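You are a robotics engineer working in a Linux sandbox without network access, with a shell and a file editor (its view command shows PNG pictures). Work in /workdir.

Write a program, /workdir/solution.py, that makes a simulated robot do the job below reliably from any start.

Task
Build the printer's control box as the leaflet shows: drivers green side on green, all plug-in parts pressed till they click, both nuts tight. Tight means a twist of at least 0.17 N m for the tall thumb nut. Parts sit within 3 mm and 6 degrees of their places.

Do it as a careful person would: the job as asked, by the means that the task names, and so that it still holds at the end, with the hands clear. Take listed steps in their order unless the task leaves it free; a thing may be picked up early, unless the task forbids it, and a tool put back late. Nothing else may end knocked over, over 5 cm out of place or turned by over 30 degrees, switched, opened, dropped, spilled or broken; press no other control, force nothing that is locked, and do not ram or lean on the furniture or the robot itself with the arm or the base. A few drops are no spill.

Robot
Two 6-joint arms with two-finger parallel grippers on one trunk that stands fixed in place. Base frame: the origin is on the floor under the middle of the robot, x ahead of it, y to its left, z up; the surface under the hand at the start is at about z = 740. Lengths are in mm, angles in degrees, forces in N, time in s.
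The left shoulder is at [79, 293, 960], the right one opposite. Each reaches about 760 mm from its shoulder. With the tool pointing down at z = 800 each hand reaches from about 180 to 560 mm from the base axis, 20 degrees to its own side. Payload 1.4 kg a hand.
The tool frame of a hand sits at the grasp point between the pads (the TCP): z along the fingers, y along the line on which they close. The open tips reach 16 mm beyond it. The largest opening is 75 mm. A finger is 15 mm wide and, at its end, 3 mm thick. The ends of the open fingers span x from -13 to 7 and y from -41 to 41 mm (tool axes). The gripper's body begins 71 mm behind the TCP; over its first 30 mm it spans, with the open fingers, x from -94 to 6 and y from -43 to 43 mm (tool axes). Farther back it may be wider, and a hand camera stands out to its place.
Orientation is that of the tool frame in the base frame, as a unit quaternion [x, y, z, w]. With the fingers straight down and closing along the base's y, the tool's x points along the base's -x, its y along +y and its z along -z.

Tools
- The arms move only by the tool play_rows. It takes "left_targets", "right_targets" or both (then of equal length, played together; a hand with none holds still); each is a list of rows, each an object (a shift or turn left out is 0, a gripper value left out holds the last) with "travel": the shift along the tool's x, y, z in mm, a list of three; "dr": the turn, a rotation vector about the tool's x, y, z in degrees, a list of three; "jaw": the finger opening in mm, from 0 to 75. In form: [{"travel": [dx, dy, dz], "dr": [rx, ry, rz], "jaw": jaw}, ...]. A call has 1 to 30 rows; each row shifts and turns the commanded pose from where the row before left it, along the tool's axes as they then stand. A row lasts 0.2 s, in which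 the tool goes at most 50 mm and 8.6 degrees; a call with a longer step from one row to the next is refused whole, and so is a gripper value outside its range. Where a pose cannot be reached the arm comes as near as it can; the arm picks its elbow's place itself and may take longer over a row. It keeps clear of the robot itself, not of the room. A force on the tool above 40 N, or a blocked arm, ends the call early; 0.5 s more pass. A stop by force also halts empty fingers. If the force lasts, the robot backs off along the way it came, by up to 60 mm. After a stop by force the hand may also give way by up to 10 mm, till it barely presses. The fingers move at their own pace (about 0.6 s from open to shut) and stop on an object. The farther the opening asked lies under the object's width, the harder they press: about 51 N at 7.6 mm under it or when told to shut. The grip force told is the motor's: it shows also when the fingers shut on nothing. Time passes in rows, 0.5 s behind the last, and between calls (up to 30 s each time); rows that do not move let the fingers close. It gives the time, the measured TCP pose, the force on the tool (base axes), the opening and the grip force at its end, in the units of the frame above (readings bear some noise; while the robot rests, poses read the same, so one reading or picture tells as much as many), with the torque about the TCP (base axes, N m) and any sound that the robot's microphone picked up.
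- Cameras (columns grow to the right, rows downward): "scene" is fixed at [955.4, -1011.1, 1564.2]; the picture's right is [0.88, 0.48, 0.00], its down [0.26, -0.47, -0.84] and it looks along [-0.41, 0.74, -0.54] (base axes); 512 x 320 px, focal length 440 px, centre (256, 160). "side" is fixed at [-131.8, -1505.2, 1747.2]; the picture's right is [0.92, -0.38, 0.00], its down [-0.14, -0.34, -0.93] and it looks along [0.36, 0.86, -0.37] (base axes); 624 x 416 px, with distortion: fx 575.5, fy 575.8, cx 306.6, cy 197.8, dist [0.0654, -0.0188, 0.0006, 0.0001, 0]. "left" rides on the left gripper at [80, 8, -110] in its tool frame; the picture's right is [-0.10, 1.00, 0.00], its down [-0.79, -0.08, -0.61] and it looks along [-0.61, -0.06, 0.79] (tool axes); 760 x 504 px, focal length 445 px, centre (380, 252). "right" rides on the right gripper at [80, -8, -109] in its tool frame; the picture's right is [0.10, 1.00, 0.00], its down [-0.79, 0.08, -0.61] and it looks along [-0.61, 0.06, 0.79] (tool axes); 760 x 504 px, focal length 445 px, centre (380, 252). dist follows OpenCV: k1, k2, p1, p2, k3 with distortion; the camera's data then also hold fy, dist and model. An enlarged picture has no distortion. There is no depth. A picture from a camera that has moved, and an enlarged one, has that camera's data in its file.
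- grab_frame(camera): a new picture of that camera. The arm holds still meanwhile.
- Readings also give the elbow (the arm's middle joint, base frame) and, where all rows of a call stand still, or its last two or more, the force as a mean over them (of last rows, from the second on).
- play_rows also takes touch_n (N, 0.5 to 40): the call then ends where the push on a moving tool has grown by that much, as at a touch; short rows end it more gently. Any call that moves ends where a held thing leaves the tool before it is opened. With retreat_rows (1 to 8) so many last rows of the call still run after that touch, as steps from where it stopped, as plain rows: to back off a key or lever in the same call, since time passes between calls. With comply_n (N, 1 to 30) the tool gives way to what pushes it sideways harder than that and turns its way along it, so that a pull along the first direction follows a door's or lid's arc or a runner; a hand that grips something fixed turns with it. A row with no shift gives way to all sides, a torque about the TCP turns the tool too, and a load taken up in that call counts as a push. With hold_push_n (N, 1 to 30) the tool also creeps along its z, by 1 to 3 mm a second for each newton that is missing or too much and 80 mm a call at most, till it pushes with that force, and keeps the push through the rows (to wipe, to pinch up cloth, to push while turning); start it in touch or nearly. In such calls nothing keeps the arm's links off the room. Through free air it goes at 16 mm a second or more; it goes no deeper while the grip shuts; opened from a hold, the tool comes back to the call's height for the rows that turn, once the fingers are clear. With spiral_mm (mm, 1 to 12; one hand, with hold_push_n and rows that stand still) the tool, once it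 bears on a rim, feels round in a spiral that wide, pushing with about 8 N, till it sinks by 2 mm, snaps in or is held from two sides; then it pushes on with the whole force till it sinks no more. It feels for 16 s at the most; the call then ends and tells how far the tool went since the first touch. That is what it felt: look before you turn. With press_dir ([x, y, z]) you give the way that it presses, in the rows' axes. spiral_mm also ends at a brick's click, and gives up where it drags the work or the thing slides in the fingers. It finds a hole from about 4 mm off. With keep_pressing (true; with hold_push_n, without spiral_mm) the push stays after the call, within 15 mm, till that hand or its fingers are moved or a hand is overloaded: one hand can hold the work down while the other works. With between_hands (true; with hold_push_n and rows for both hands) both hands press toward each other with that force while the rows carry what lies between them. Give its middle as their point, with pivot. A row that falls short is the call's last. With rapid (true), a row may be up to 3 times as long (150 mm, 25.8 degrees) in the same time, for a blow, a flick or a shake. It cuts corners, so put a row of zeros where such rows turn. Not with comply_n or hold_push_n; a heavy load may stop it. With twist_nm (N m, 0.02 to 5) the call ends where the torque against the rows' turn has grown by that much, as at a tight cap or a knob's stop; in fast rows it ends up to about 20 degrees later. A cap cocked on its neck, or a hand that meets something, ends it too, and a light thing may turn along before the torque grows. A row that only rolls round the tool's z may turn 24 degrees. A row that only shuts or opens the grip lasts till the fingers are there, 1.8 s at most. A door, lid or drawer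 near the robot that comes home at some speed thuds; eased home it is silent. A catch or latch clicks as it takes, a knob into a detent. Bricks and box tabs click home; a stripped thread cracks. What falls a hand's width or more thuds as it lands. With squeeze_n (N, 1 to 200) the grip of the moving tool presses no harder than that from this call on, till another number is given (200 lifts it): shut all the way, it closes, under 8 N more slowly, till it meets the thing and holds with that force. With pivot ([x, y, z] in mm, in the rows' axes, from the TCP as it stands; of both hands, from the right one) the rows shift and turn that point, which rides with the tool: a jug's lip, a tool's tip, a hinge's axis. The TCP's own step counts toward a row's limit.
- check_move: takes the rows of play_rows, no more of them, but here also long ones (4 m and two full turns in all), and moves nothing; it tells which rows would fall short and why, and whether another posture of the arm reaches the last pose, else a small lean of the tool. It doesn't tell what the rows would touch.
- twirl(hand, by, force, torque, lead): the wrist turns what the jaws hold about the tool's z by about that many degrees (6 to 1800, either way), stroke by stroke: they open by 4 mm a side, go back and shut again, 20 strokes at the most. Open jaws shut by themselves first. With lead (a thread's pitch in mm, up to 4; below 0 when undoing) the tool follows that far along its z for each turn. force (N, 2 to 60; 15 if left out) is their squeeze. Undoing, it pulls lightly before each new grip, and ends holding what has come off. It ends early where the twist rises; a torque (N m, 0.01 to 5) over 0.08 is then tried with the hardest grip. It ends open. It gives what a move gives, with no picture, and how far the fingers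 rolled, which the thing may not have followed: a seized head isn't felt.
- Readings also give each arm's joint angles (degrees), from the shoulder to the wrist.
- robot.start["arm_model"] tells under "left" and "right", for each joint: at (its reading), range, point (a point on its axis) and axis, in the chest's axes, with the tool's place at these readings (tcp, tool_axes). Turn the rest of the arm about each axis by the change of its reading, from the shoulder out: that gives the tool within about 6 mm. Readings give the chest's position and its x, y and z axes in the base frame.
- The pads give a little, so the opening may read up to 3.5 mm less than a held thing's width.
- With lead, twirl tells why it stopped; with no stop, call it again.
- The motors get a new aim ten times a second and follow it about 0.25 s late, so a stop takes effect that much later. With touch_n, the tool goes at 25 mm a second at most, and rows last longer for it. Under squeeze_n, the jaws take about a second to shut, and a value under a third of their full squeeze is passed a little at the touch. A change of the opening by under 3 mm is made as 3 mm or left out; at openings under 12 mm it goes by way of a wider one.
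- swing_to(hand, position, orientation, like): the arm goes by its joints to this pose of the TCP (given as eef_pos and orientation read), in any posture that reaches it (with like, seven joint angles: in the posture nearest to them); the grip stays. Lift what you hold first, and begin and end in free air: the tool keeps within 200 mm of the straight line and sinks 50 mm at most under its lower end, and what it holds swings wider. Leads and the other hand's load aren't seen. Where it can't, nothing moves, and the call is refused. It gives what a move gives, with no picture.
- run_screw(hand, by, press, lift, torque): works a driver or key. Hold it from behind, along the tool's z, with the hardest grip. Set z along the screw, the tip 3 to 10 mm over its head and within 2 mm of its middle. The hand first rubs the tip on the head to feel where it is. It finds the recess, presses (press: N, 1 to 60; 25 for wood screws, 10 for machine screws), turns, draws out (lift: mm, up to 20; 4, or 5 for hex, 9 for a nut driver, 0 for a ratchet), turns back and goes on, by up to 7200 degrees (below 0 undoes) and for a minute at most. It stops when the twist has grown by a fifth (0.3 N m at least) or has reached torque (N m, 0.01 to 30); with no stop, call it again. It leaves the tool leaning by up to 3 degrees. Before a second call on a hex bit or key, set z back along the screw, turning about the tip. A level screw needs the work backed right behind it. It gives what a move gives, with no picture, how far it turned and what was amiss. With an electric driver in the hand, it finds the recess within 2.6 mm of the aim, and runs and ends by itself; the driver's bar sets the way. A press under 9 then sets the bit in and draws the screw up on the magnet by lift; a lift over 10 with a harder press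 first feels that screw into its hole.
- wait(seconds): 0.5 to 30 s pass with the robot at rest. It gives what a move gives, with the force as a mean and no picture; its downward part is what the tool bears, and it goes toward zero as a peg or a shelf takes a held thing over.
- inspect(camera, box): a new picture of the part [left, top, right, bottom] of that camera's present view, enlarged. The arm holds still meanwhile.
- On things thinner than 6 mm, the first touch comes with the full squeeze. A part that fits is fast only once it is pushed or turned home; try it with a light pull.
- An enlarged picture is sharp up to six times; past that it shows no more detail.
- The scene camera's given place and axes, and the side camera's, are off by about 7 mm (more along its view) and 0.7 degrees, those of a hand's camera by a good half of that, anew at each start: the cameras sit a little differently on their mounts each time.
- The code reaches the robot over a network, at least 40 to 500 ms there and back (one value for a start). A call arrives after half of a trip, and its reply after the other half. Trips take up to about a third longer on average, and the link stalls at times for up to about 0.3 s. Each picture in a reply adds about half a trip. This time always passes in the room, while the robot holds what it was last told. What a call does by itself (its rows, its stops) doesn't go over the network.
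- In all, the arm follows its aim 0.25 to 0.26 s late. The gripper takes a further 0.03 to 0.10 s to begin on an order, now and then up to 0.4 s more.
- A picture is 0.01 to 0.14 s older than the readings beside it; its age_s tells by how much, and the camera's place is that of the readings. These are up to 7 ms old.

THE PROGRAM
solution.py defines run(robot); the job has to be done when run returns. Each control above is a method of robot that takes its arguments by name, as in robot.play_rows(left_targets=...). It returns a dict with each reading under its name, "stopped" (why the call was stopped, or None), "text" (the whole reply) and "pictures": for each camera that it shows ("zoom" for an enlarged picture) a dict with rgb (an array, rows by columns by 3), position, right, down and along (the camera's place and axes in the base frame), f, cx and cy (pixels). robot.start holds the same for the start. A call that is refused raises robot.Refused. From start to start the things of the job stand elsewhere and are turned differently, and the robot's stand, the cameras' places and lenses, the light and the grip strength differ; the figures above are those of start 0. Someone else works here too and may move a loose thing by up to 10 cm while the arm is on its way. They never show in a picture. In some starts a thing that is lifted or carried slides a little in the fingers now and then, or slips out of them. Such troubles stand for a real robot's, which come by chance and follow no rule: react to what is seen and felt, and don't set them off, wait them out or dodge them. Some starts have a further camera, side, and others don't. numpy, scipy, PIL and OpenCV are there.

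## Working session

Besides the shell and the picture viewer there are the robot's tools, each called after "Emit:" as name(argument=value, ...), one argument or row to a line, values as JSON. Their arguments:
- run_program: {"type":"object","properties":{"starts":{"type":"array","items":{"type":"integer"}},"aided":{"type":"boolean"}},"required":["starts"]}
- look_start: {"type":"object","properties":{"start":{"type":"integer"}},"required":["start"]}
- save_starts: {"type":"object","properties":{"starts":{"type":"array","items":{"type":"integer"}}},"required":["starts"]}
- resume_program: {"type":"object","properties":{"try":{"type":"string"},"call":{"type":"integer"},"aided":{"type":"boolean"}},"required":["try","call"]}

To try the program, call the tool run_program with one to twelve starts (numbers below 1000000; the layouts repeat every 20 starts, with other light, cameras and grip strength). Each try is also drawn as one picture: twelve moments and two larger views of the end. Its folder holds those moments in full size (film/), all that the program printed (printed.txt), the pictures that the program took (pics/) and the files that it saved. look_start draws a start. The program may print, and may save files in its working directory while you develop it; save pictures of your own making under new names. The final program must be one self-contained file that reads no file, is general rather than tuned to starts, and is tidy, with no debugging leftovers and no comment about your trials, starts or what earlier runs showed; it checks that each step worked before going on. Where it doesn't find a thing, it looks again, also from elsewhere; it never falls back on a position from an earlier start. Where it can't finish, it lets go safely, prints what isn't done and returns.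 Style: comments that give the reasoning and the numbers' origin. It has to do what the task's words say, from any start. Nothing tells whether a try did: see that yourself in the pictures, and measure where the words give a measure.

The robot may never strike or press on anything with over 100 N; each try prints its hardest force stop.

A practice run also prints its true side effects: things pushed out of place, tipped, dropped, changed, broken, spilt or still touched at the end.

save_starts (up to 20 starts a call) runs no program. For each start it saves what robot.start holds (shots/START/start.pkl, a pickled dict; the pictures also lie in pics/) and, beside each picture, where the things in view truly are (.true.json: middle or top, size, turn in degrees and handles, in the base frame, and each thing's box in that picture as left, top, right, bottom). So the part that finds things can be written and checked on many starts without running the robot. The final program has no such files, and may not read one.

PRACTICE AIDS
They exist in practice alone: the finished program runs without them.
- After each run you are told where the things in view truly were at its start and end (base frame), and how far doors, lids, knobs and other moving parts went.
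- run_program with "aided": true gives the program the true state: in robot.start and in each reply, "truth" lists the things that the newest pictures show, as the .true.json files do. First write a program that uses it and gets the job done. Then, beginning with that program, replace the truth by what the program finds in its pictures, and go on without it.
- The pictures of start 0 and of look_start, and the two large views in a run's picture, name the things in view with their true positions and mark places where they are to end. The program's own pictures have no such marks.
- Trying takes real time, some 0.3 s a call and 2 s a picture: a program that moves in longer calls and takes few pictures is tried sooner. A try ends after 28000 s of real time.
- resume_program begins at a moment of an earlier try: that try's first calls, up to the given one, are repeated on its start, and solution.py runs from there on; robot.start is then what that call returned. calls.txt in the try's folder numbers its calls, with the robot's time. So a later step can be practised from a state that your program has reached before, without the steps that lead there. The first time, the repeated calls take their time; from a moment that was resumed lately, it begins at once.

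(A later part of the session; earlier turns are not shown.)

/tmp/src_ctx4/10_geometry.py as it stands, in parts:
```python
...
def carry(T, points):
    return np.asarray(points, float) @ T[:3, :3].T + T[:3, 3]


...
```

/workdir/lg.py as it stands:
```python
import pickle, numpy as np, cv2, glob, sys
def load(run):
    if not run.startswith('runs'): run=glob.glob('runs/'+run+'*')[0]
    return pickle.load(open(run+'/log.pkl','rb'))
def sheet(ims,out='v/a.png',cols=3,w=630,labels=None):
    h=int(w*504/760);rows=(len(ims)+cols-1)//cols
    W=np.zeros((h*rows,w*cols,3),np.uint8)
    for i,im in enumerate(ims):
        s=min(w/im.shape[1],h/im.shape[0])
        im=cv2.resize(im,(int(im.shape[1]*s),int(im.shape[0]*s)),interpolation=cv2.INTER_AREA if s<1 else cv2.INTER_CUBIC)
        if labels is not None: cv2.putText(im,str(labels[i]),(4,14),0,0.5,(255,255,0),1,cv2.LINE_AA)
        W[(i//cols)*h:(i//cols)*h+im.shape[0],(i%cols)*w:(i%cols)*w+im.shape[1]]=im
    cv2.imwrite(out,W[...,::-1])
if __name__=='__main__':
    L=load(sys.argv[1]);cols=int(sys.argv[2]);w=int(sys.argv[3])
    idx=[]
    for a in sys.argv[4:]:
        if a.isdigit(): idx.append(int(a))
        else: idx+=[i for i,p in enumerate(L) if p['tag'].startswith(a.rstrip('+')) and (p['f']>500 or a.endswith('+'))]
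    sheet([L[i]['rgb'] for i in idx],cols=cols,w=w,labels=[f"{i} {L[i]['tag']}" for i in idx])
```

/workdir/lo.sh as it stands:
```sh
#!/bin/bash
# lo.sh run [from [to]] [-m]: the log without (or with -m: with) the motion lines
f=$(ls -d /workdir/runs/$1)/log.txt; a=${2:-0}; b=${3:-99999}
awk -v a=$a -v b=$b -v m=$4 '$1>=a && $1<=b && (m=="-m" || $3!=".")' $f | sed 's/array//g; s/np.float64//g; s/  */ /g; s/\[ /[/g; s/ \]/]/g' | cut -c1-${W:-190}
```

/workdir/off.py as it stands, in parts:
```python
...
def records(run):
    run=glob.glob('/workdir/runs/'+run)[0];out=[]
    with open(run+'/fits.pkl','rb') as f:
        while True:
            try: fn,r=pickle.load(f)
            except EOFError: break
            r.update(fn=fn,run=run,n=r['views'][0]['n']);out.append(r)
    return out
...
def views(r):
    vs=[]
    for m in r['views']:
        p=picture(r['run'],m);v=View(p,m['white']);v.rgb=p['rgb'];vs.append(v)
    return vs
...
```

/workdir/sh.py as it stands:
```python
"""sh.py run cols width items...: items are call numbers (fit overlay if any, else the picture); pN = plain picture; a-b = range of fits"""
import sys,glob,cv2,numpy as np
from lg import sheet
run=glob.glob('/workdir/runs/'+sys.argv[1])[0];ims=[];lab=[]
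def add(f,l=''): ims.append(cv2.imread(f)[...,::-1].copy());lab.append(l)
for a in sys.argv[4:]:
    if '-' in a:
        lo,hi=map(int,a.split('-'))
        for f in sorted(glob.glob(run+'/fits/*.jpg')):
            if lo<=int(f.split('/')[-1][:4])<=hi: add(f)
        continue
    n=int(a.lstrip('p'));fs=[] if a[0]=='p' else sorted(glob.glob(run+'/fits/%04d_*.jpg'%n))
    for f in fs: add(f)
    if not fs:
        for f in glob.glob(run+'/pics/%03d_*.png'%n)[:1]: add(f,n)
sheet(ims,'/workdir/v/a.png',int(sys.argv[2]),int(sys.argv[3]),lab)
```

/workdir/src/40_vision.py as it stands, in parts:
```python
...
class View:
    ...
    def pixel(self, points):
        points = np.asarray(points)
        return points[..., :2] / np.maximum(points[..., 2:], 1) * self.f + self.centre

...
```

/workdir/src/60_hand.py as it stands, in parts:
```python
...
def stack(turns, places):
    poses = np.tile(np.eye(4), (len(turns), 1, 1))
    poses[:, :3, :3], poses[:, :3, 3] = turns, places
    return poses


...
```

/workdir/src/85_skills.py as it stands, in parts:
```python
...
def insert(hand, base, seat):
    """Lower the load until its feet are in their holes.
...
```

```bash
cd /workdir && ./lo.sh 017_start0 55 260
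```

```text
 55 106 identify l thumb nut OK [349.8 374.7 753.9] q0.46 a0.97 n248 low -4 vs truth [3. 1.4 -9.8] yaw -150/106 tilt 80/81
 56 106 identify l thumb nut BAD [418. 626.8 753.9] q0.20 a0.54 n219 low -7 vs truth [66.7 261.7 -9.8] yaw -132/106 tilt 71/81
 57 106 identify l thumb nut BAD [239.3 404.3 753.9] q0.11 a0.16 n224 low -1 vs truth [-110.9 38.7 2.2] yaw -163/106 tilt 50/81
 60 133 identify l thumb nut BAD [671.4 183.3 753.9] q0.16 a0.85 n144 low -15 vs truth [154.6 8.1 -6.7] yaw -179/-73 tilt 25/70
 65 149 identify r case OK [504.1 47.9 766.] q0.58 a0.95 n727 low -5 vs truth [1.5 3. -2.5] yaw -90/-90 tilt 1/0
 66 149 identify r thumb nut OK [507.1 177.4 753.9] q0.47 a0.90 n246 low -7 vs truth [3.8 7.3 -7.3] yaw 156/-73 tilt 69/70
 69 160 identify r card OK [518. -199.8 766.] q0.45 a0.70 n641 low 0 vs truth [-1.3 -1.8 2.6] yaw -12/-13 tilt 11/9
 69 160 == checkpoint 69 surveyed
 69 160 stage 108.92893855440963 9.608910499877698 6.179448274683941 left [390. 53. 735.9] -90.06641642537454
 75 177 measure l case OK q0.54 a0.86 n514 moved(tool) [-2.4 6. -4.7] [0.2 0.2 -0.1] vs truth [-4.4 6.5 1.5] yaw -90/-90 tilt 1/0 
 78 180 measure l case OK q0.56 a0.85 n506 moved(tool) [1.5 -1.8 1.8] [0. 0.4 -0.] vs truth [-2.5 4.7 0.1] yaw -90/-90 tilt 1/0 
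 81 184 measure l case OK q0.55 a0.87 n517 moved(tool) [0.3 0.6 0.2] [-0. 0.2 0.1] vs truth [-3.2 4.3 -0.] yaw -90/-90 tilt 1/0 
 95 203 identify l case OK [333.9 45.1 766.] q0.65 a0.94 n673 low -5 vs truth [0.5 2.5 -1.8] yaw -89/-89 tilt 1/0
 98 210 identify l thumb nut OK [442.7 173.8 753.9] q0.57 a0.93 n223 low -9 vs truth [2.4 1.8 -8.5] yaw 0/-131 tilt 70/69
 98 210 stage 6.272475814256726 0 6.272475814256726 None [394.7 50.5 736.6] -89.08654843244574
 98 210 == checkpoint 98 staged
 98 210 pick hood 0.3 left [495.9 378.8 759.4] w39 pad[0. -0. 39.5] a+0
 100 218 measure l case OK q0.61 a0.97 n621 moved(tool) [0.5 0.8 -0.1] [0.1 -0.2 -0.1] vs truth [0. 3.3 -1.7] yaw -89/-89 tilt 1/0 
 101 218 measure l case OK q0.60 a0.98 n620 moved(tool) [-0. 0. 0.1] [0. -0. 0.] vs truth [0. 3.3 -1.8] yaw -89/-89 tilt 1/0 
 105 226 measure l hood OK q0.49 a0.76 n423 moved(tool) [4.6 4.5 -5.] [-0.5 0.2 -0.6] vs truth [-1.2 7.4 -3.6] yaw 75/-105 tilt 1/0 
 108 229 measure l hood OK q0.48 a0.73 n462 moved(tool) [-0.5 -0.4 1.4] [0.1 0.1 0.1] vs truth [-0.9 6.9 -5.] yaw 75/-105 tilt 2/0 
 111 232 measure l hood OK q0.45 a0.71 n471 moved(tool) [-0.8 -1.3 -0.] [-0. -0. 0.1] vs truth [-0.5 5.5 -4.9] yaw 75/-105 tilt 1/0 
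 120 242 measure l hood OK q0.42 a0.68 n471 moved(tool) [-0.2 -0.3 0.6] [0.1 -0. -0.] vs truth [-2.4 7.6 -1.4] yaw 75/-105 tilt 0/1 
 120 242 holding w39 pad[0.3 1. 39.8] a+0 finish 0.0 onward inf
 120 242 == checkpoint 120 holding hood
 122 246 measure l hood OK q0.47 a0.77 n469 moved(tool) [-0. -0. 0.] [0. 0. 0.1] vs truth [0.7 3.6 -3.6] yaw 91/-89 tilt 1/1 
 123 246 measure l case OK q0.74 a0.95 n121 moved(tool) [0.9 -0.5 -1.1] [0. -0.1 0.1] vs truth [-0.8 2.8 -0.7] yaw -89/-89 tilt 1/0 
 125 249 measure l hood OK q0.47 a0.78 n471 moved(tool) [-0. 0.1 0.] [-0. 0. -0.] vs truth [-0.4 2.8 -4.] yaw 91/-89 tilt 1/1 
 126 249 measure l case OK q0.75 a0.92 n137 moved(tool) [1.1 -1.2 0.1] [0.1 -0.2 0.2] vs truth [-1.8 1.6 -0.7] yaw -89/-89 tilt 1/0 
 128 252 measure l hood OK q0.46 a0.77 n471 moved(tool) [-0. -0. 0.] [0. -0. 0.] vs truth [-1.2 2.4 -4.1] yaw 91/-89 tilt 1/1 
 129 252 measure l case OK q0.67 a0.93 n150 moved(tool) [0.3 0.2 -0.] [0. -0. -0.] vs truth [-2.1 1.7 -0.7] yaw -89/-89 tilt 1/0 
 129 252 aim 7 1.3 off [1.3 0.1 21.6] [0.2 0.1 0.1]
 130 255 aim 5.7 1.3 off [0.1 0.9 19.7] [-0.1 -0.3 -0.2]
 131 256 aim 4.4 1.4 off [0.2 1.2 19.2] [-0.1 -0.3 0.1]
 132 257 aim 3.1000000000000005 1.4 off [-0.3 -1. 17.8] [-0.1 -0.2 0.2]
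 133 258 aim 3 1.3 off [-1.1 -0.5 18.2] [0. -0. 0.1]
 134 258 measure l hood OK q0.48 a0.77 n458 moved(tool) [0. 0. -0.1] [0. 0. -0.] vs truth [-0.7 3. -3.4] yaw 91/-89 tilt 1/1 
 135 258 measure l case OK q0.61 a0.93 n153 moved(tool) [0. 1.5 -3.3] [-0.1 -0.2 -0.1] vs truth [-2.1 3.2 2.6] yaw -89/-89 tilt 1/0 
 135 258 aim 3 2.7 off [-2.6 -0.5 15.] [0.3 0.1 0.]
 136 261 aim 3 2.2 off [0.6 1.9 17.1] [-0.1 0.2 0.1]
 137 262 aim 3 1.3 off [-1. -0.8 19.7] [0.1 0.2 -0.1]
 138 263 aim 3 0.7 off [0. 0.7 16.5] [0.1 0.1 0.]
 139 264 aim 3 0.7 off [0.2 0.6 17.3] [0.1 0.1 0.]
 140 264 measure l hood OK q0.46 a0.77 n471 moved(tool) [-0. -0. 0.1] [-0. -0. -0.] vs truth [1.1 3.7 -3.2] yaw 91/-89 tilt 1/1 
 141 264 measure l case OK q0.50 a0.91 n118 moved(tool) [-1.9 0.2 3.2] [0. -0. -0.1] vs truth [-0.2 3.4 -0.7] yaw -89/-89 tilt 1/0 
 141 264 aim 3 2.6 off [0. 2.5 20.4] [0.1 0. -0.1]
 142 267 aim 3 0.5 off [0.2 0.4 20.5] [-0. 0.2 0.]
 143 268 aim 3 0.3 off [-0.1 -0.2 18.2] [-0. -0.2 0.]
 144 268 measure l hood OK q0.47 a0.76 n471 moved(tool) [-0. -0. 0.] [0. 0. 0.] vs truth [0.8 3.6 -3.5] yaw 91/-89 tilt 0/1 
 145 268 measure l case OK q0.67 a0.92 n145 moved(tool) [0.4 0.2 -0.1] [0. 0.1 0.1] vs truth [-0.6 3.6 -0.6] yaw -89/-89 tilt 1/0 
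 145 268 aim 3 0.8 off [-0.3 -0.6 18.] [-0.1 -0.2 0.1]
 147 273 measure l hood OK q0.45 a0.76 n468 moved(tool) [0. 0. -0.] [0. 0. -0.] vs truth [0.7 4.6 -4.1] yaw 91/-89 tilt 1/1 
 148 273 measure l case OK q0.55 a0.90 n84 moved(tool) [-0.3 0.4 1.2] [-0.1 -0.1 -0.1] vs truth [-0.3 4. -1.8] yaw -89/-89 tilt 0/0 
 148 273 peck 0 hood 0.9 0.7 off [0.5 0.7 0.7] [0.1 0. -0.1] votes 0.00
 148 273 == checkpoint 148 inserted hood
 153 280 measure l case OK q0.53 a0.85 n72 moved(tool) [0.2 -1.5 -0.3] [0. 0. 0.2] vs truth [-0.4 2.5 -1.4] yaw -89/-89 tilt 1/0 
 154 280 measure l hood OK q0.53 a0.81 n472 moved(tool) [-0.1 -1.4 -0.1] [-0.1 1.1 0.1] vs truth [-0.3 3.2 -2.5] yaw 91/-89 tilt 1/0 
 154 280 sits hood 1.1 1.1 [0.6 0.9 -0.1] [1.1 -0.1 0.]
 154 280 == checkpoint 154 done 1
 154 280 pick thumb nut 13.6 left [356. 367.4 746.2] w14 pad[0.3 -0.5 21.1] a+90
 158 298 measure l thumb nut OK q0.50 a0.96 n211 moved(tool) [-2.3 5.1 -3.6] [-1. -0.2 -3.3] vs truth [-3.9 2.6 -5.] yaw -150/48 tilt 82/81 
 161 301 measure l thumb nut OK q0.45 a0.96 n220 moved(tool) [-1.2 0.2 -0.2] [-0.1 0.1 -0.1] vs truth [-4.4 3.7 -4.9] yaw -150/48 tilt 82/81 
 164 303 measure l thumb nut OK q0.43 a0.97 n218 moved(tool) [0.9 0.2 0.3] [0. -0.4 0.4] vs truth [-4.5 2.8 -5.] yaw -151/48 tilt 82/81 
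 172 311 measure l thumb nut OK q0.45 a0.95 n161 moved(tool) [1.5 0.1 2.3] [-1.4 0.4 -0.6] vs truth [-1.8 4. -4.5] yaw -149/45 tilt 83/82 
 172 311 holding w14 pad[-3.2 -0.5 20.9] a+90 finish inf onward 10.0
 172 311 pass 10.6 w24 pad[0. -0. 36.] a+0 [427.8 54.9 886.2] [-3.9 -52.9 -84.7]
 175 317 measure l thumb nut OK q0.43 a0.96 n161 moved(tool) [0.7 -0.1 -1.8] [-1. 3.6 -0.] vs truth [2.5 2.9 -3.] yaw -100/99 tilt 58/61 
 180 325 measure r thumb nut OK q0.34 a0.87 n169 moved(tool) [-0.2 3.4 -5.] [-1.4 -0.6 0.2] vs truth [0.8 1.1 2.5] yaw -100/100 tilt 59/61 
 182 327 measure r thumb nut OK q0.32 a0.81 n178 moved(tool) [0.3 0.6 0.4] [-2. -1.6 -0.1] vs truth [0.8 1.8 2.8] yaw -98/100 tilt 62/61 
 185 329 measure r thumb nut OK q0.29 a0.77 n184 moved(tool) [-0.8 -0.2 -0.5] [0.6 -0.5 -0.4] vs truth [1.2 1. 3.] yaw -98/100 tilt 61/61 
 195 343 measure r thumb nut OK q0.37 a0.88 n181 moved(tool) [-2.1 0.4 5.7] [0.2 2.1 10.] vs truth [5.8 4.3 1.] yaw -117/100 tilt 61/61 
 195 343 holding w24 pad[0.7 -2.5 40.6] a-3 finish 0.5 onward 20.0
 195 343 == checkpoint 195 holding thumb nut
 197 349 measure r thumb nut OK q0.33 a0.86 n180 moved(tool) [0.2 -0. -0.3] [-0. 0. 0.3] vs truth [2.7 3.6 -2.] yaw -59/142 tilt 0/1 
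 198 349 measure r hood BAD q0.27 a0.35 n667 moved(tool) [-0.8 -0.7 -3.3] [-1. 0.3 -0.3] vs truth [1.2 2.6 0.9] yaw 91/-89 tilt 1/0 
 200 352 measure r thumb nut OK q0.32 a0.87 n180 moved(tool) [-0.1 0.1 0.2] [-0.2 0.1 0.] vs truth [2.1 4.4 -2.1] yaw -59/142 tilt 0/1 
 201 352 measure r hood BAD q0.26 a0.36 n535 moved(tool) [-0.2 -0.1 -3.3] [-0.9 0.4 -0.2] vs truth [0.4 2.7 0.9] yaw 91/-89 tilt 1/0 
 201 352 TROUBLE the thumb nut does not find its place
 204 356 measure r thumb nut OK q0.29 a0.84 n179 moved(tool) [0.7 -0.2 -1.] [0.3 -1. 0.8] vs truth [3.4 3.8 -0.5] yaw -60/142 tilt 0/0 
 205 360 TROUBLE the thumb nut slipped in the right hand
 210 367 identify l hood OK [390.4 52.8 766.] q0.68 a0.90 n552 low 9 vs truth [0.2 3.7 -3.3] yaw 91/-89 tilt 1/0
 215 376 identify r thumb nut OK [349.8 -413.5 753.9] q0.45 a0.95 n223 low -7 vs truth [2.5 -0.4 -6.6] yaw 160/114 tilt 81/81
 215 376 pick thumb nut 18.5 left [443.4 182.8 744.5] w14 pad[0.6 0.1 7.1] a-90
 221 390 measure l thumb nut OK q0.52 a0.97 n205 moved(tool) [-6.9 5. -0.4] [-1.2 0.2 -0.5] vs truth [-2.9 8.5 -4.9] yaw 142/-130 tilt 70/69 
 224 394 measure l thumb nut OK q0.44 a0.97 n245 moved(tool) [1.1 0.1 -0.6] [0.7 0.1 0.1] vs truth [-2.7 7.3 -4.6] yaw 141/-130 tilt 71/69 
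 227 396 measure l thumb nut OK q0.44 a0.97 n242 moved(tool) [-0.8 -0.4 -0.] [0.5 -0.2 -0.2] vs truth [-2.4 8. -4.4] yaw 140/-130 tilt 70/69 
 235 404 measure l thumb nut OK q0.65 a0.95 n100 moved(tool) [0.7 -0.2 0.5] [1.3 1.1 0.3] vs truth [0.2 7. -4.] yaw 118/-123 tilt 73/71 
 235 404 holding w14 pad[-2.2 0.2 7.9] a-91 finish inf onward 10.2
 235 404 pass 10.5 w24 pad[0. 0. 36.] a+0 [436.5 71.1 876.8] [41.9 -53.8 -73.1]
 239 414 measure l thumb nut OK q0.52 a0.90 n100 moved(tool) [0.2 -0. -0.2] [0.6 0.1 -0.] vs truth [2.4 -0.8 -2.2] yaw -55/97 tilt 50/49 
 243 423 measure r thumb nut OK q0.38 a0.87 n176 moved(tool) [4.6 1.6 0.6] [0.2 -2.3 -0.] vs truth [1.9 2.7 1.1] yaw -55/97 tilt 48/49 
 246 425 measure r thumb nut OK q0.34 a0.90 n168 moved(tool) [1. -0.1 0.8] [-0.1 -0.1 -0.1] vs truth [1.3 3.8 1.3] yaw -55/97 tilt 48/49 
 249 428 measure r thumb nut OK q0.33 a0.92 n167 moved(tool) [-0.5 -0.1 0.3] [0.1 0.1 -0.1] vs truth [1.3 3.8 0.7] yaw -55/97 tilt 48/49 
 259 441 measure r thumb nut OK q0.31 a0.91 n135 moved(tool) [-5.7 0.9 -1.6] [1.2 -24. -4.4] vs truth [4.7 -0.2 -2.2] yaw -56/97 tilt 25/49 
 259 441 holding w24 pad[0.1 -0.8 35.7] a+24 finish inf onward 20.2
 259 441 pass 20.4 w14 pad[0. -1. 7.3] a-105 [444.8 81. 880.8] [-21.4 85.8 -46.7]
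```

View /workdir/runs/017_start0/film.png

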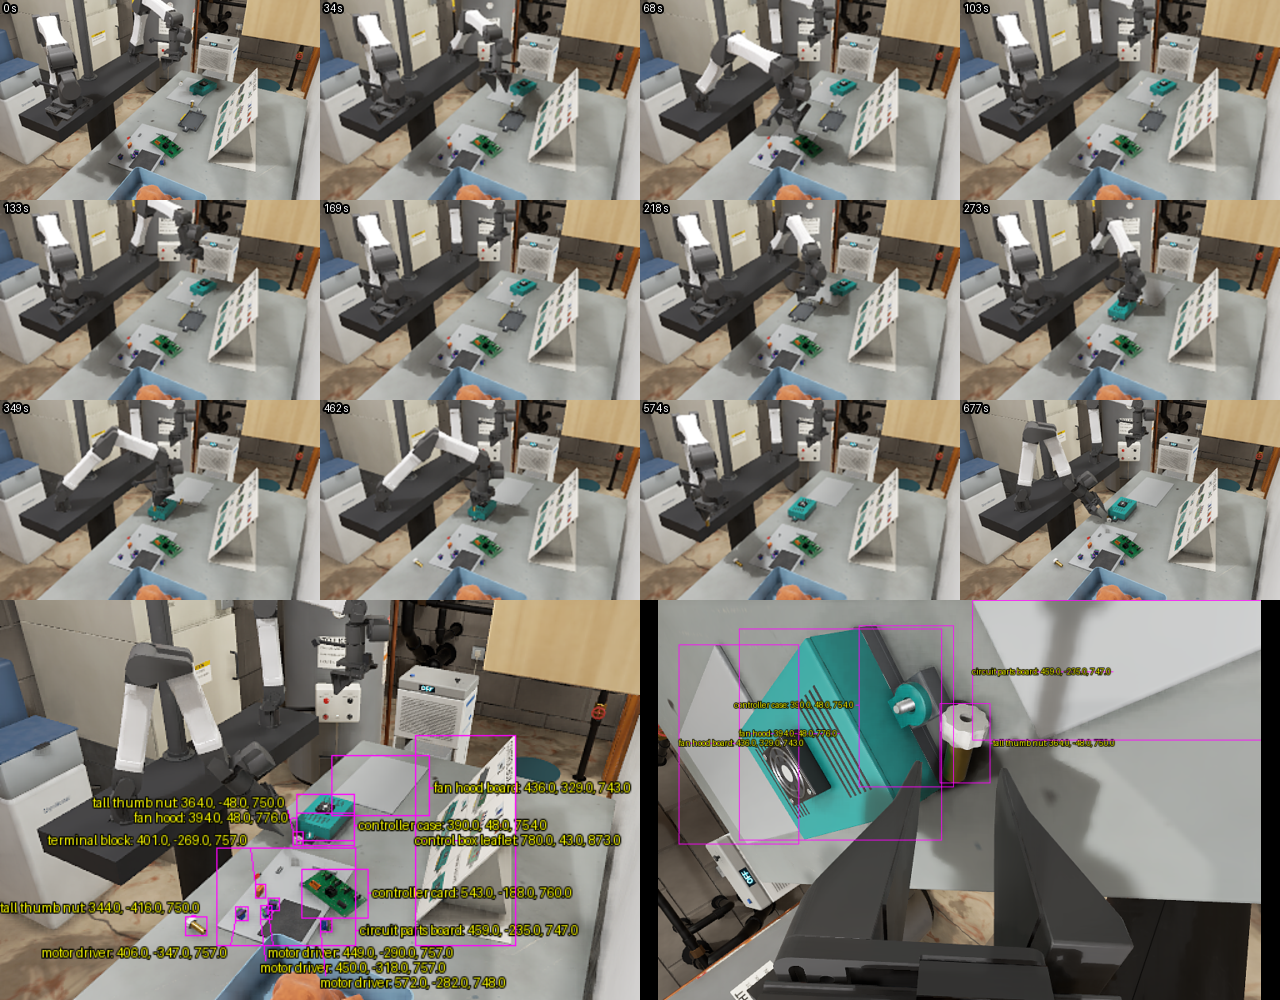

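```bash
cd /workdir && export OMP_NUM_THREADS=1 && python sh.py 017_start0 3 520 175-204 && ./lo.sh 017_start0 185 206 -m
```

```text
 185 329 measure r thumb nut OK q0.29 a0.77 n184 moved(tool) [-0.8 -0.2 -0.5] [0.6 -0.5 -0.4] vs truth [1.2 1. 3.] yaw -98/100 tilt 61/61 
 186 331 . r 2 d [-0.8 1.9 3.1] at [408. 18.5 902.5] F [-0.7 -0.9 -0.2] w 32.5 
 187 332 . r 2 d [0.5 -2.5 0.4] at [408.3 18.3 900.9] F [-0.1 -1.1 1.1] w 32.5 
 188 333 . r 2 d [0.6 -1. -0.3] at [407.2 18.1 899.7] F [0.6 -0.7 0.7] w 32.5 
 189 334 . r 2 d [-0.6 0.1 3.8] at [407.9 19.3 897.2] F [-1.2 -0.6 0.5] w 32.5 
 190 335 . r 2 d [-1. 1.6 1.4] at [409.9 21.1 899.1] F [-0.8 -0.1 -0.1] w 32.5 
 191 336 . r 1 d [0 0 0] [0.0] at [410.2 21.4 897.8] F [-0.4 -0.8 0.4] w 22.0 
 192 337 . l 1 d [0 0 0] [21.9] at [427.6 51. 880.2] F [0.5 -0.2 -0.2] w 22.5 
 193 339 . l 7 d [0.5 3.9 -60.1] at [429.1 82.6 929.9] F [0.7 -0.3 0.] w 22.5 
 194 343 . l 19 d [2.5 354.6 -129.5] at [248.1 431.5 968.8] F [0.4 0.5 -0.5] w 22.5 
 195 343 measure r thumb nut OK q0.37 a0.88 n181 moved(tool) [-2.1 0.4 5.7] [0.2 2.1 10.] vs truth [5.8 4.3 1.] yaw -117/100 tilt 61/61 
 195 343 holding w24 pad[0.7 -2.5 40.6] a-3 finish 0.5 onward 20.0
 195 343 == checkpoint 195 holding thumb nut
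 196 349 . r 19 d [23.5 -46.7 13.2] at [392.9 -35.2 851.5] F [-0.3 0.2 0.4] w 22.0 
 197 349 measure r thumb nut OK q0.33 a0.86 n180 moved(tool) [0.2 -0. -0.3] [-0. 0. 0.3] vs truth [2.7 3.6 -2.] yaw -59/142 tilt 0/1 
 198 349 measure r hood BAD q0.27 a0.35 n667 moved(tool) [-0.8 -0.7 -3.3] [-1. 0.3 -0.3] vs truth [1.2 2.6 0.9] yaw 91/-89 tilt 1/0 
 199 352 . r 3 d [2.7 0.3 17.4] at [390.4 -35.4 833.6] F [0.1 0.1 0.] w 22.0 
 200 352 measure r thumb nut OK q0.32 a0.87 n180 moved(tool) [-0.1 0.1 0.2] [-0.2 0.1 0.] vs truth [2.1 4.4 -2.1] yaw -59/142 tilt 0/1 
 201 352 measure r hood BAD q0.26 a0.36 n535 moved(tool) [-0.2 -0.1 -3.3] [-0.9 0.4 -0.2] vs truth [0.4 2.7 0.9] yaw 91/-89 tilt 1/0 
 201 352 TROUBLE the thumb nut does not find its place
 202 355 . r 4 d [-1.3 0.8 -25.] at [388.9 -35.9 855.] F [-0.1 -0.7 -0.7] w 22.0 
 203 356 . r 2 d [-1.4 0.9 -31.8] at [390.6 -33.7 888.2] F [-0.5 0.4 -0.7] w 22.0 
 204 356 measure r thumb nut OK q0.29 a0.84 n179 moved(tool) [0.7 -0.2 -1.] [0.3 -1. 0.8] vs truth [3.4 3.8 -0.5] yaw -60/142 tilt 0/0 
 205 360 . r 17 d [265.7 -323.1 -97.4] at [279.1 -361.4 953.3] F [0.5 0.8 -0.5] w 0.0 stopped in row 13 (right hand): the held thing left the tool; the commanded pose is now the measured one
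 205 360 TROUBLE the thumb nut slipped in the right hand
 206 362 . r 6 d [32.2 -79.1 -15.2] at [254.8 -442.7 969.3] F [0. 0.7 0.5] w 0.0 
```

View /workdir/v/a.png

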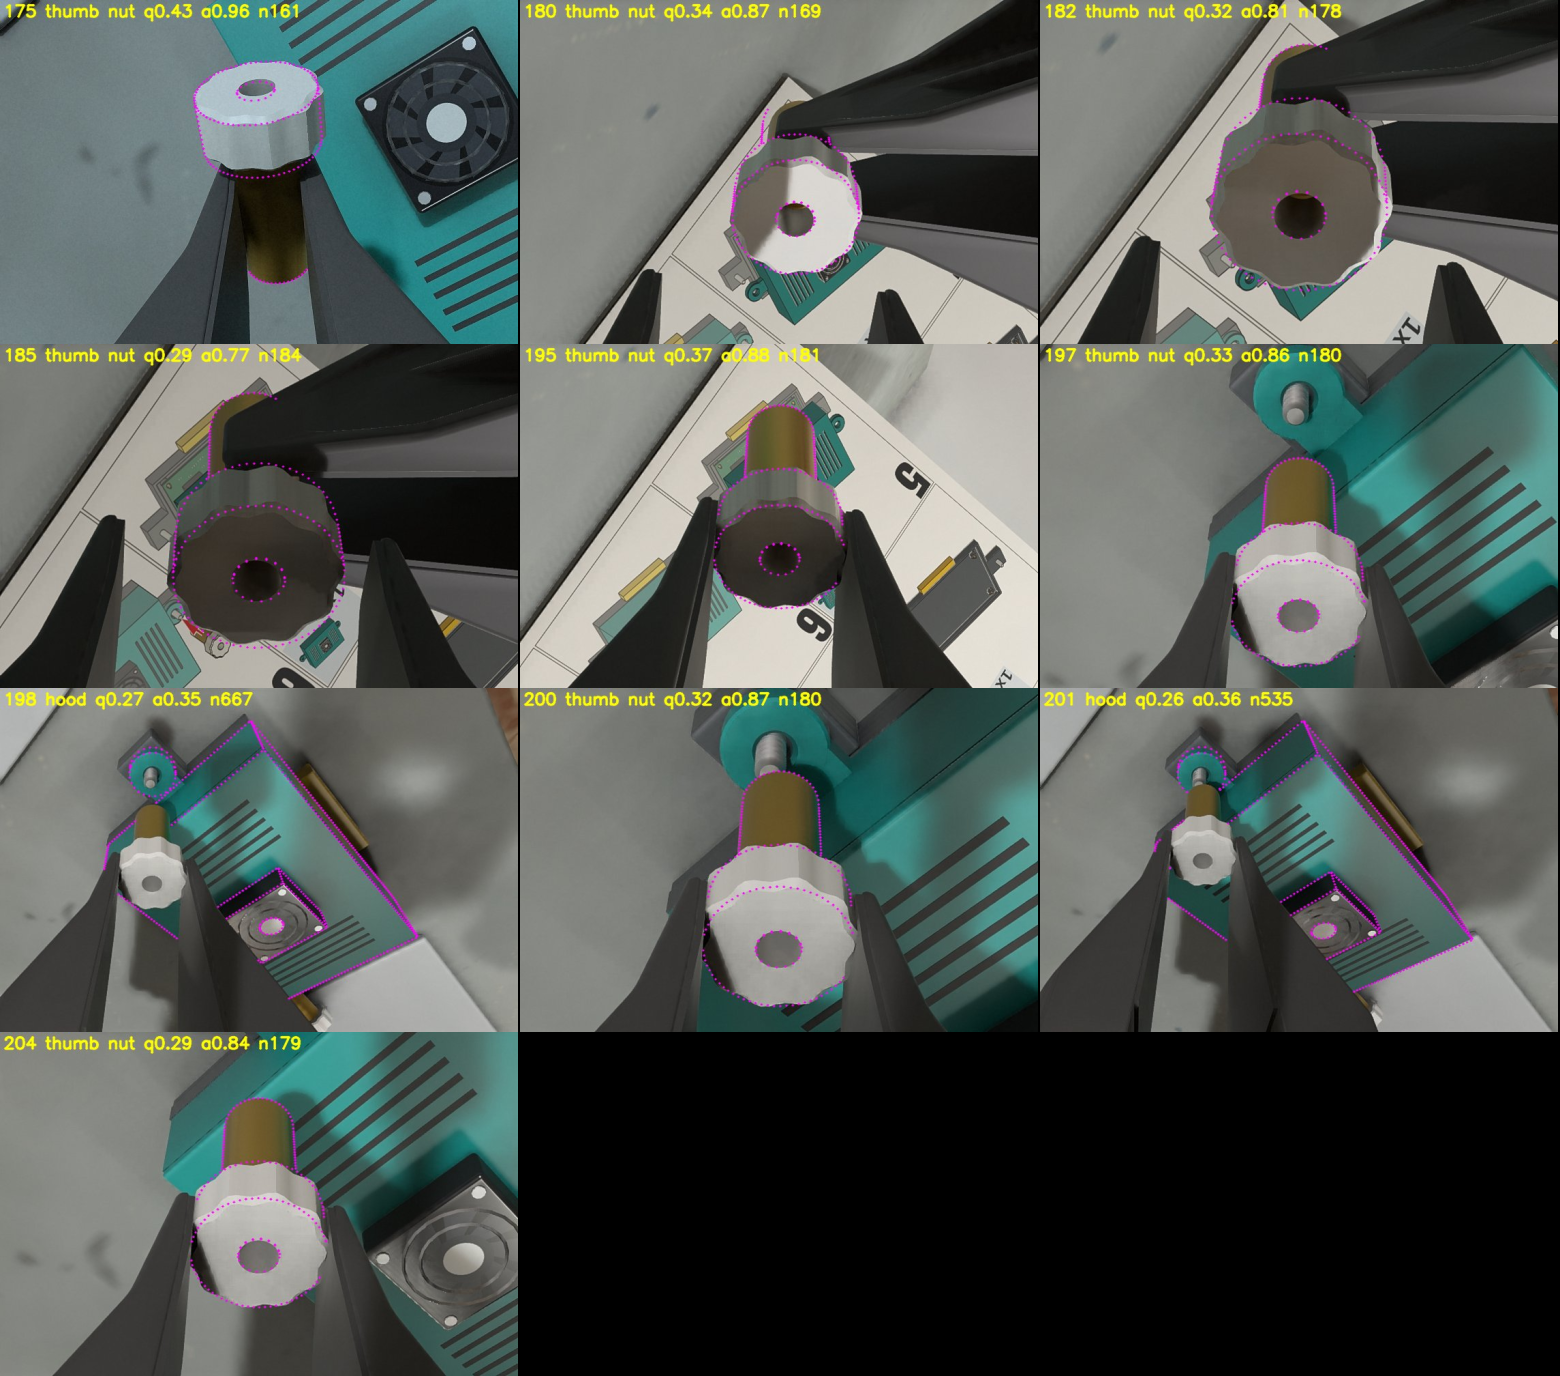

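```bash
cd /workdir && grep -n "checkpoint\|TROUBLE" runs/017_start5/log.txt | cut -c1-120; ./lo.sh 017_start5 | grep -n "begin\|first\|twirl" | cut -c1-400; grep twirl runs/017_start5/log.txt | cut -c1-500
```

```text
50:  66    170 == checkpoint 66 surveyed
80:  95    228 == checkpoint 95 staged
105: 117    270 == checkpoint 117 holding hood
136: 138    300 == checkpoint 138 inserted hood
144: 144    310 TROUBLE the hood does not sit in its place
166: 164    340 == checkpoint 164 holding hood
214: 194    380 == checkpoint 194 inserted hood
222: 200    389 TROUBLE the hood does not sit in its place
247: 223    423 == checkpoint 223 holding hood
273: 241    447 == checkpoint 241 inserted hood
281: 247    456 == checkpoint 247 done 1
353: 312    579 == checkpoint 312 holding thumb nut
373: 327    601 == checkpoint 327 inserted thumb nut
395: 344    847 TROUBLE the thumb nut is not where it was
454: 398    944 TROUBLE the thumb nut is not where it was
493: 432   1011 TROUBLE the thumb nut is not where it was
510: 446   1039 TROUBLE the thumb nut is not where it was
527: 460   1068 TROUBLE the thumb nut is not where it was
544: 474   1094 TROUBLE the thumb nut is not where it was
604: 527   1196 TROUBLE the thumb nut is not where it was
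620: 540   1224 TROUBLE the thumb nut is not where it was
636: 553   1248 TROUBLE the thumb nut is not where it was
656: 570   1280 TROUBLE the thumb nut is not where it was
672: 583   1307 TROUBLE the thumb nut is not where it was
688: 596   1333 TROUBLE the thumb nut is not where it was
738: 640   1414 == checkpoint 640 holding thumb nut
745: 646   1424 TROUBLE the thumb nut does not find its place
763: 664   1473 TROUBLE the thumb nut could not be turned in the hands
183: 328 601 begin q [7.5 41.6 87.8 50.6 88.9 24.] tcp in hood [-87.7 2.1 57.1] tilt 1.1 Tq [-2. 5. 3.] [([435.0, 231.0, 787.0], 69.0, 0), ([429.0, 285.0, 752.0], -7.0, 90)] [([417.0, 146.0, 776
184: 330 605 first q [11.5 42.2 86.8 50.9 88.6 -13.4] tcp in hood [-88.1 2.3 56.9] tilt 1.1 Tq [-3. 10. 4.] [([434.0, 232.0, 786.0], 27.0, 1), ([429.0, 285.0, 752.0], -7.0, 90)] [([417.0, 147.0,
186: 332 662 twirl q [11.7 43.9 84.3 51.3 89.4 -11.2] tcp in hood [-87.8 10.6 54.7] tilt 0.6 Tq [-1. 0. 2.] [([446.0, 228.0, 785.0], 25.0, 0), ([429.0, 285.0, 752.0], -7.0, 90)] [([397.0, 157.0,
188: 334 727 twirl q [12.4 46.9 79.4 54.1 89.7 -15.5] tcp in hood [-86.5 21.2 54.] tilt 1.4 Tq [0. -5. 4.] [([455.0, 226.0, 783.0], 26.0, 0), ([429.0, 285.0, 752.0], -7.0, 90)] [([397.0, 163.0, 
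190: 336 831 twirl q [5.1 40.6 91.5 48.4 89.9 83.2] tcp in hood [-83.5 28.2 49.2] tilt 1.7 Tq [2. 3. 0.] [([458.0, 204.0, 781.0], -100.0, 0), ([465.0, 303.0, 752.0], 7.0, 90)] [([496.0, 127.0, 7
 331    662    . twirl l 0 d [0 0 0]  {'by': 720, 'force': 15, 'torque': 0.25, 'lead': 1} at [444.7 227.6 805. ] F [1.8 0.  0.6] w 35.4  fingers rolled: 720.0 | strokes: 6
 332    662 twirl q [ 11.7  43.9  84.3  51.3  89.4 -11.2] tcp in hood [-87.8  10.6  54.7] tilt 0.6 Tq [-1.  0.  2.] [([446.0, 228.0, 785.0], 25.0, 0), ([429.0, 285.0, 752.0], -7.0, 90)] [([397.0, 157.0, 776.0], -124.0, 0)] [([394.0, 159.0, 754.0], -124.0, 0)]
 333    727    . twirl l 0 d [0 0 0]  {'by': 720, 'force': 15, 'torque': 0.25, 'lead': 1} at [454.8 224.1 804. ] F [-2.1  0.3 -0.9] w 74.5  fingers rolled: 720.0 | strokes: 6
 334    727 twirl q [ 12.4  46.9  79.4  54.1  89.7 -15.5] tcp in hood [-86.5  21.2  54. ] tilt 1.4 Tq [ 0. -5.  4.] [([455.0, 226.0, 783.0], 26.0, 0), ([429.0, 285.0, 752.0], -7.0, 90)] [([397.0, 163.0, 776.0], -132.0, 0)] [([395.0, 165.0, 754.0], -132.0, 0)]
 335    831    . twirl l 0 d [0 0 0]  {'by': 720, 'force': 15, 'torque': 0.25, 'lead': 1} at [460.7 219.9 800.3] F [-0.3 -0.4  0. ] w 0.0 the grip shut on nothing fingers rolled: 621.0 | strokes: 5 | stopped: the grip shut on nothing
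 336    831 twirl q [ 5.1 40.6 91.5 48.4 89.9 83.2] tcp in hood [-83.5  28.2  49.2] tilt 1.7 Tq [2. 3. 0.] [([458.0, 204.0, 781.0], -100.0, 0), ([465.0, 303.0, 752.0], 7.0, 90)] [([496.0, 127.0, 776.0], -64.0, 0)] [([492.0, 125.0, 754.0], -64.0, 0)]
```

View /workdir/runs/017_start5/film.png

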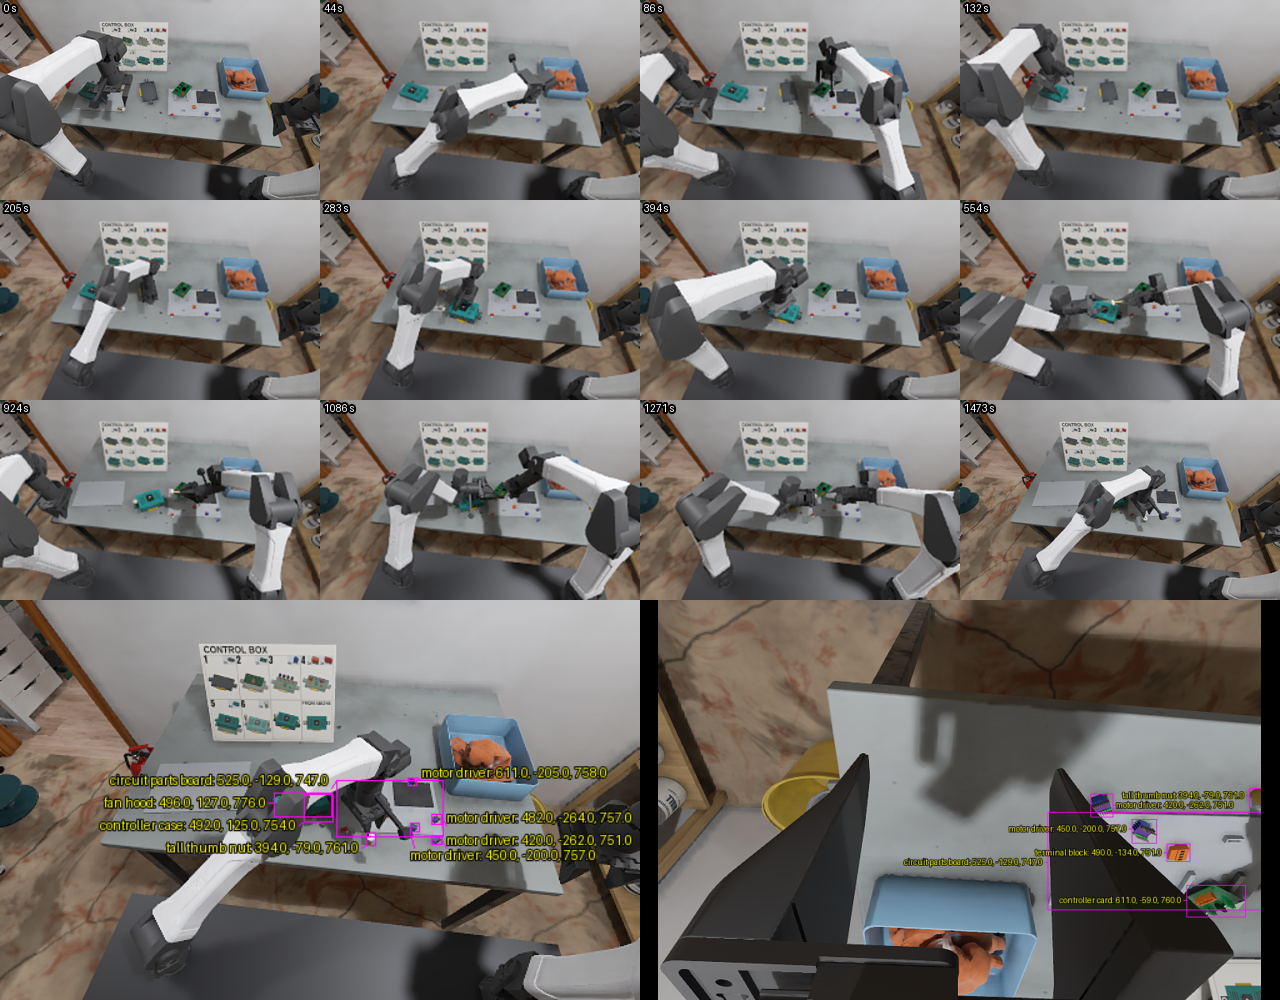

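```bash
cd /workdir && export OMP_NUM_THREADS=1 && cat > /tmp/a.py <<'EOF'
import sys; sys.path.insert(0,'/workdir')
from off import *
ims=[]
for run,n,z in (('017_start0',182,42),('017_start0',200,42),('017_start0',197,42),('017_start0',175,42)):
    r=[r for r in records(run) if r['n']==n and r['shape']=='thumb nut'][0];v=views(r)[0]
    t=(np.arange(600)-299.5)/20
    P=np.stack(np.broadcast_arrays(t,t[:,None],z+0*t),-1)
    px=v.pixel(carry(r['out'],P))
    im=cv2.remap(v.rgb,np.float32(px-.5),None,cv2.INTER_CUBIC)
    im=np.uint8(np.clip(im*(200/np.percentile(im,90)),0,255))
    for rad in (3.45,11,12): 
        for a in np.arange(0,360,3): cv2.circle(im,(int(300+20*rad*np.cos(np.radians(a))),int(300+20*rad*np.sin(np.radians(a)))),1,(255,0,255),-1)
    ims.append(im)
cv2.imwrite('v/a.png',np.vstack([np.hstack(ims[:2]),np.hstack(ims[2:])])[...,::-1])
EOF
python /tmp/a.py
```

```text
(no output)
```

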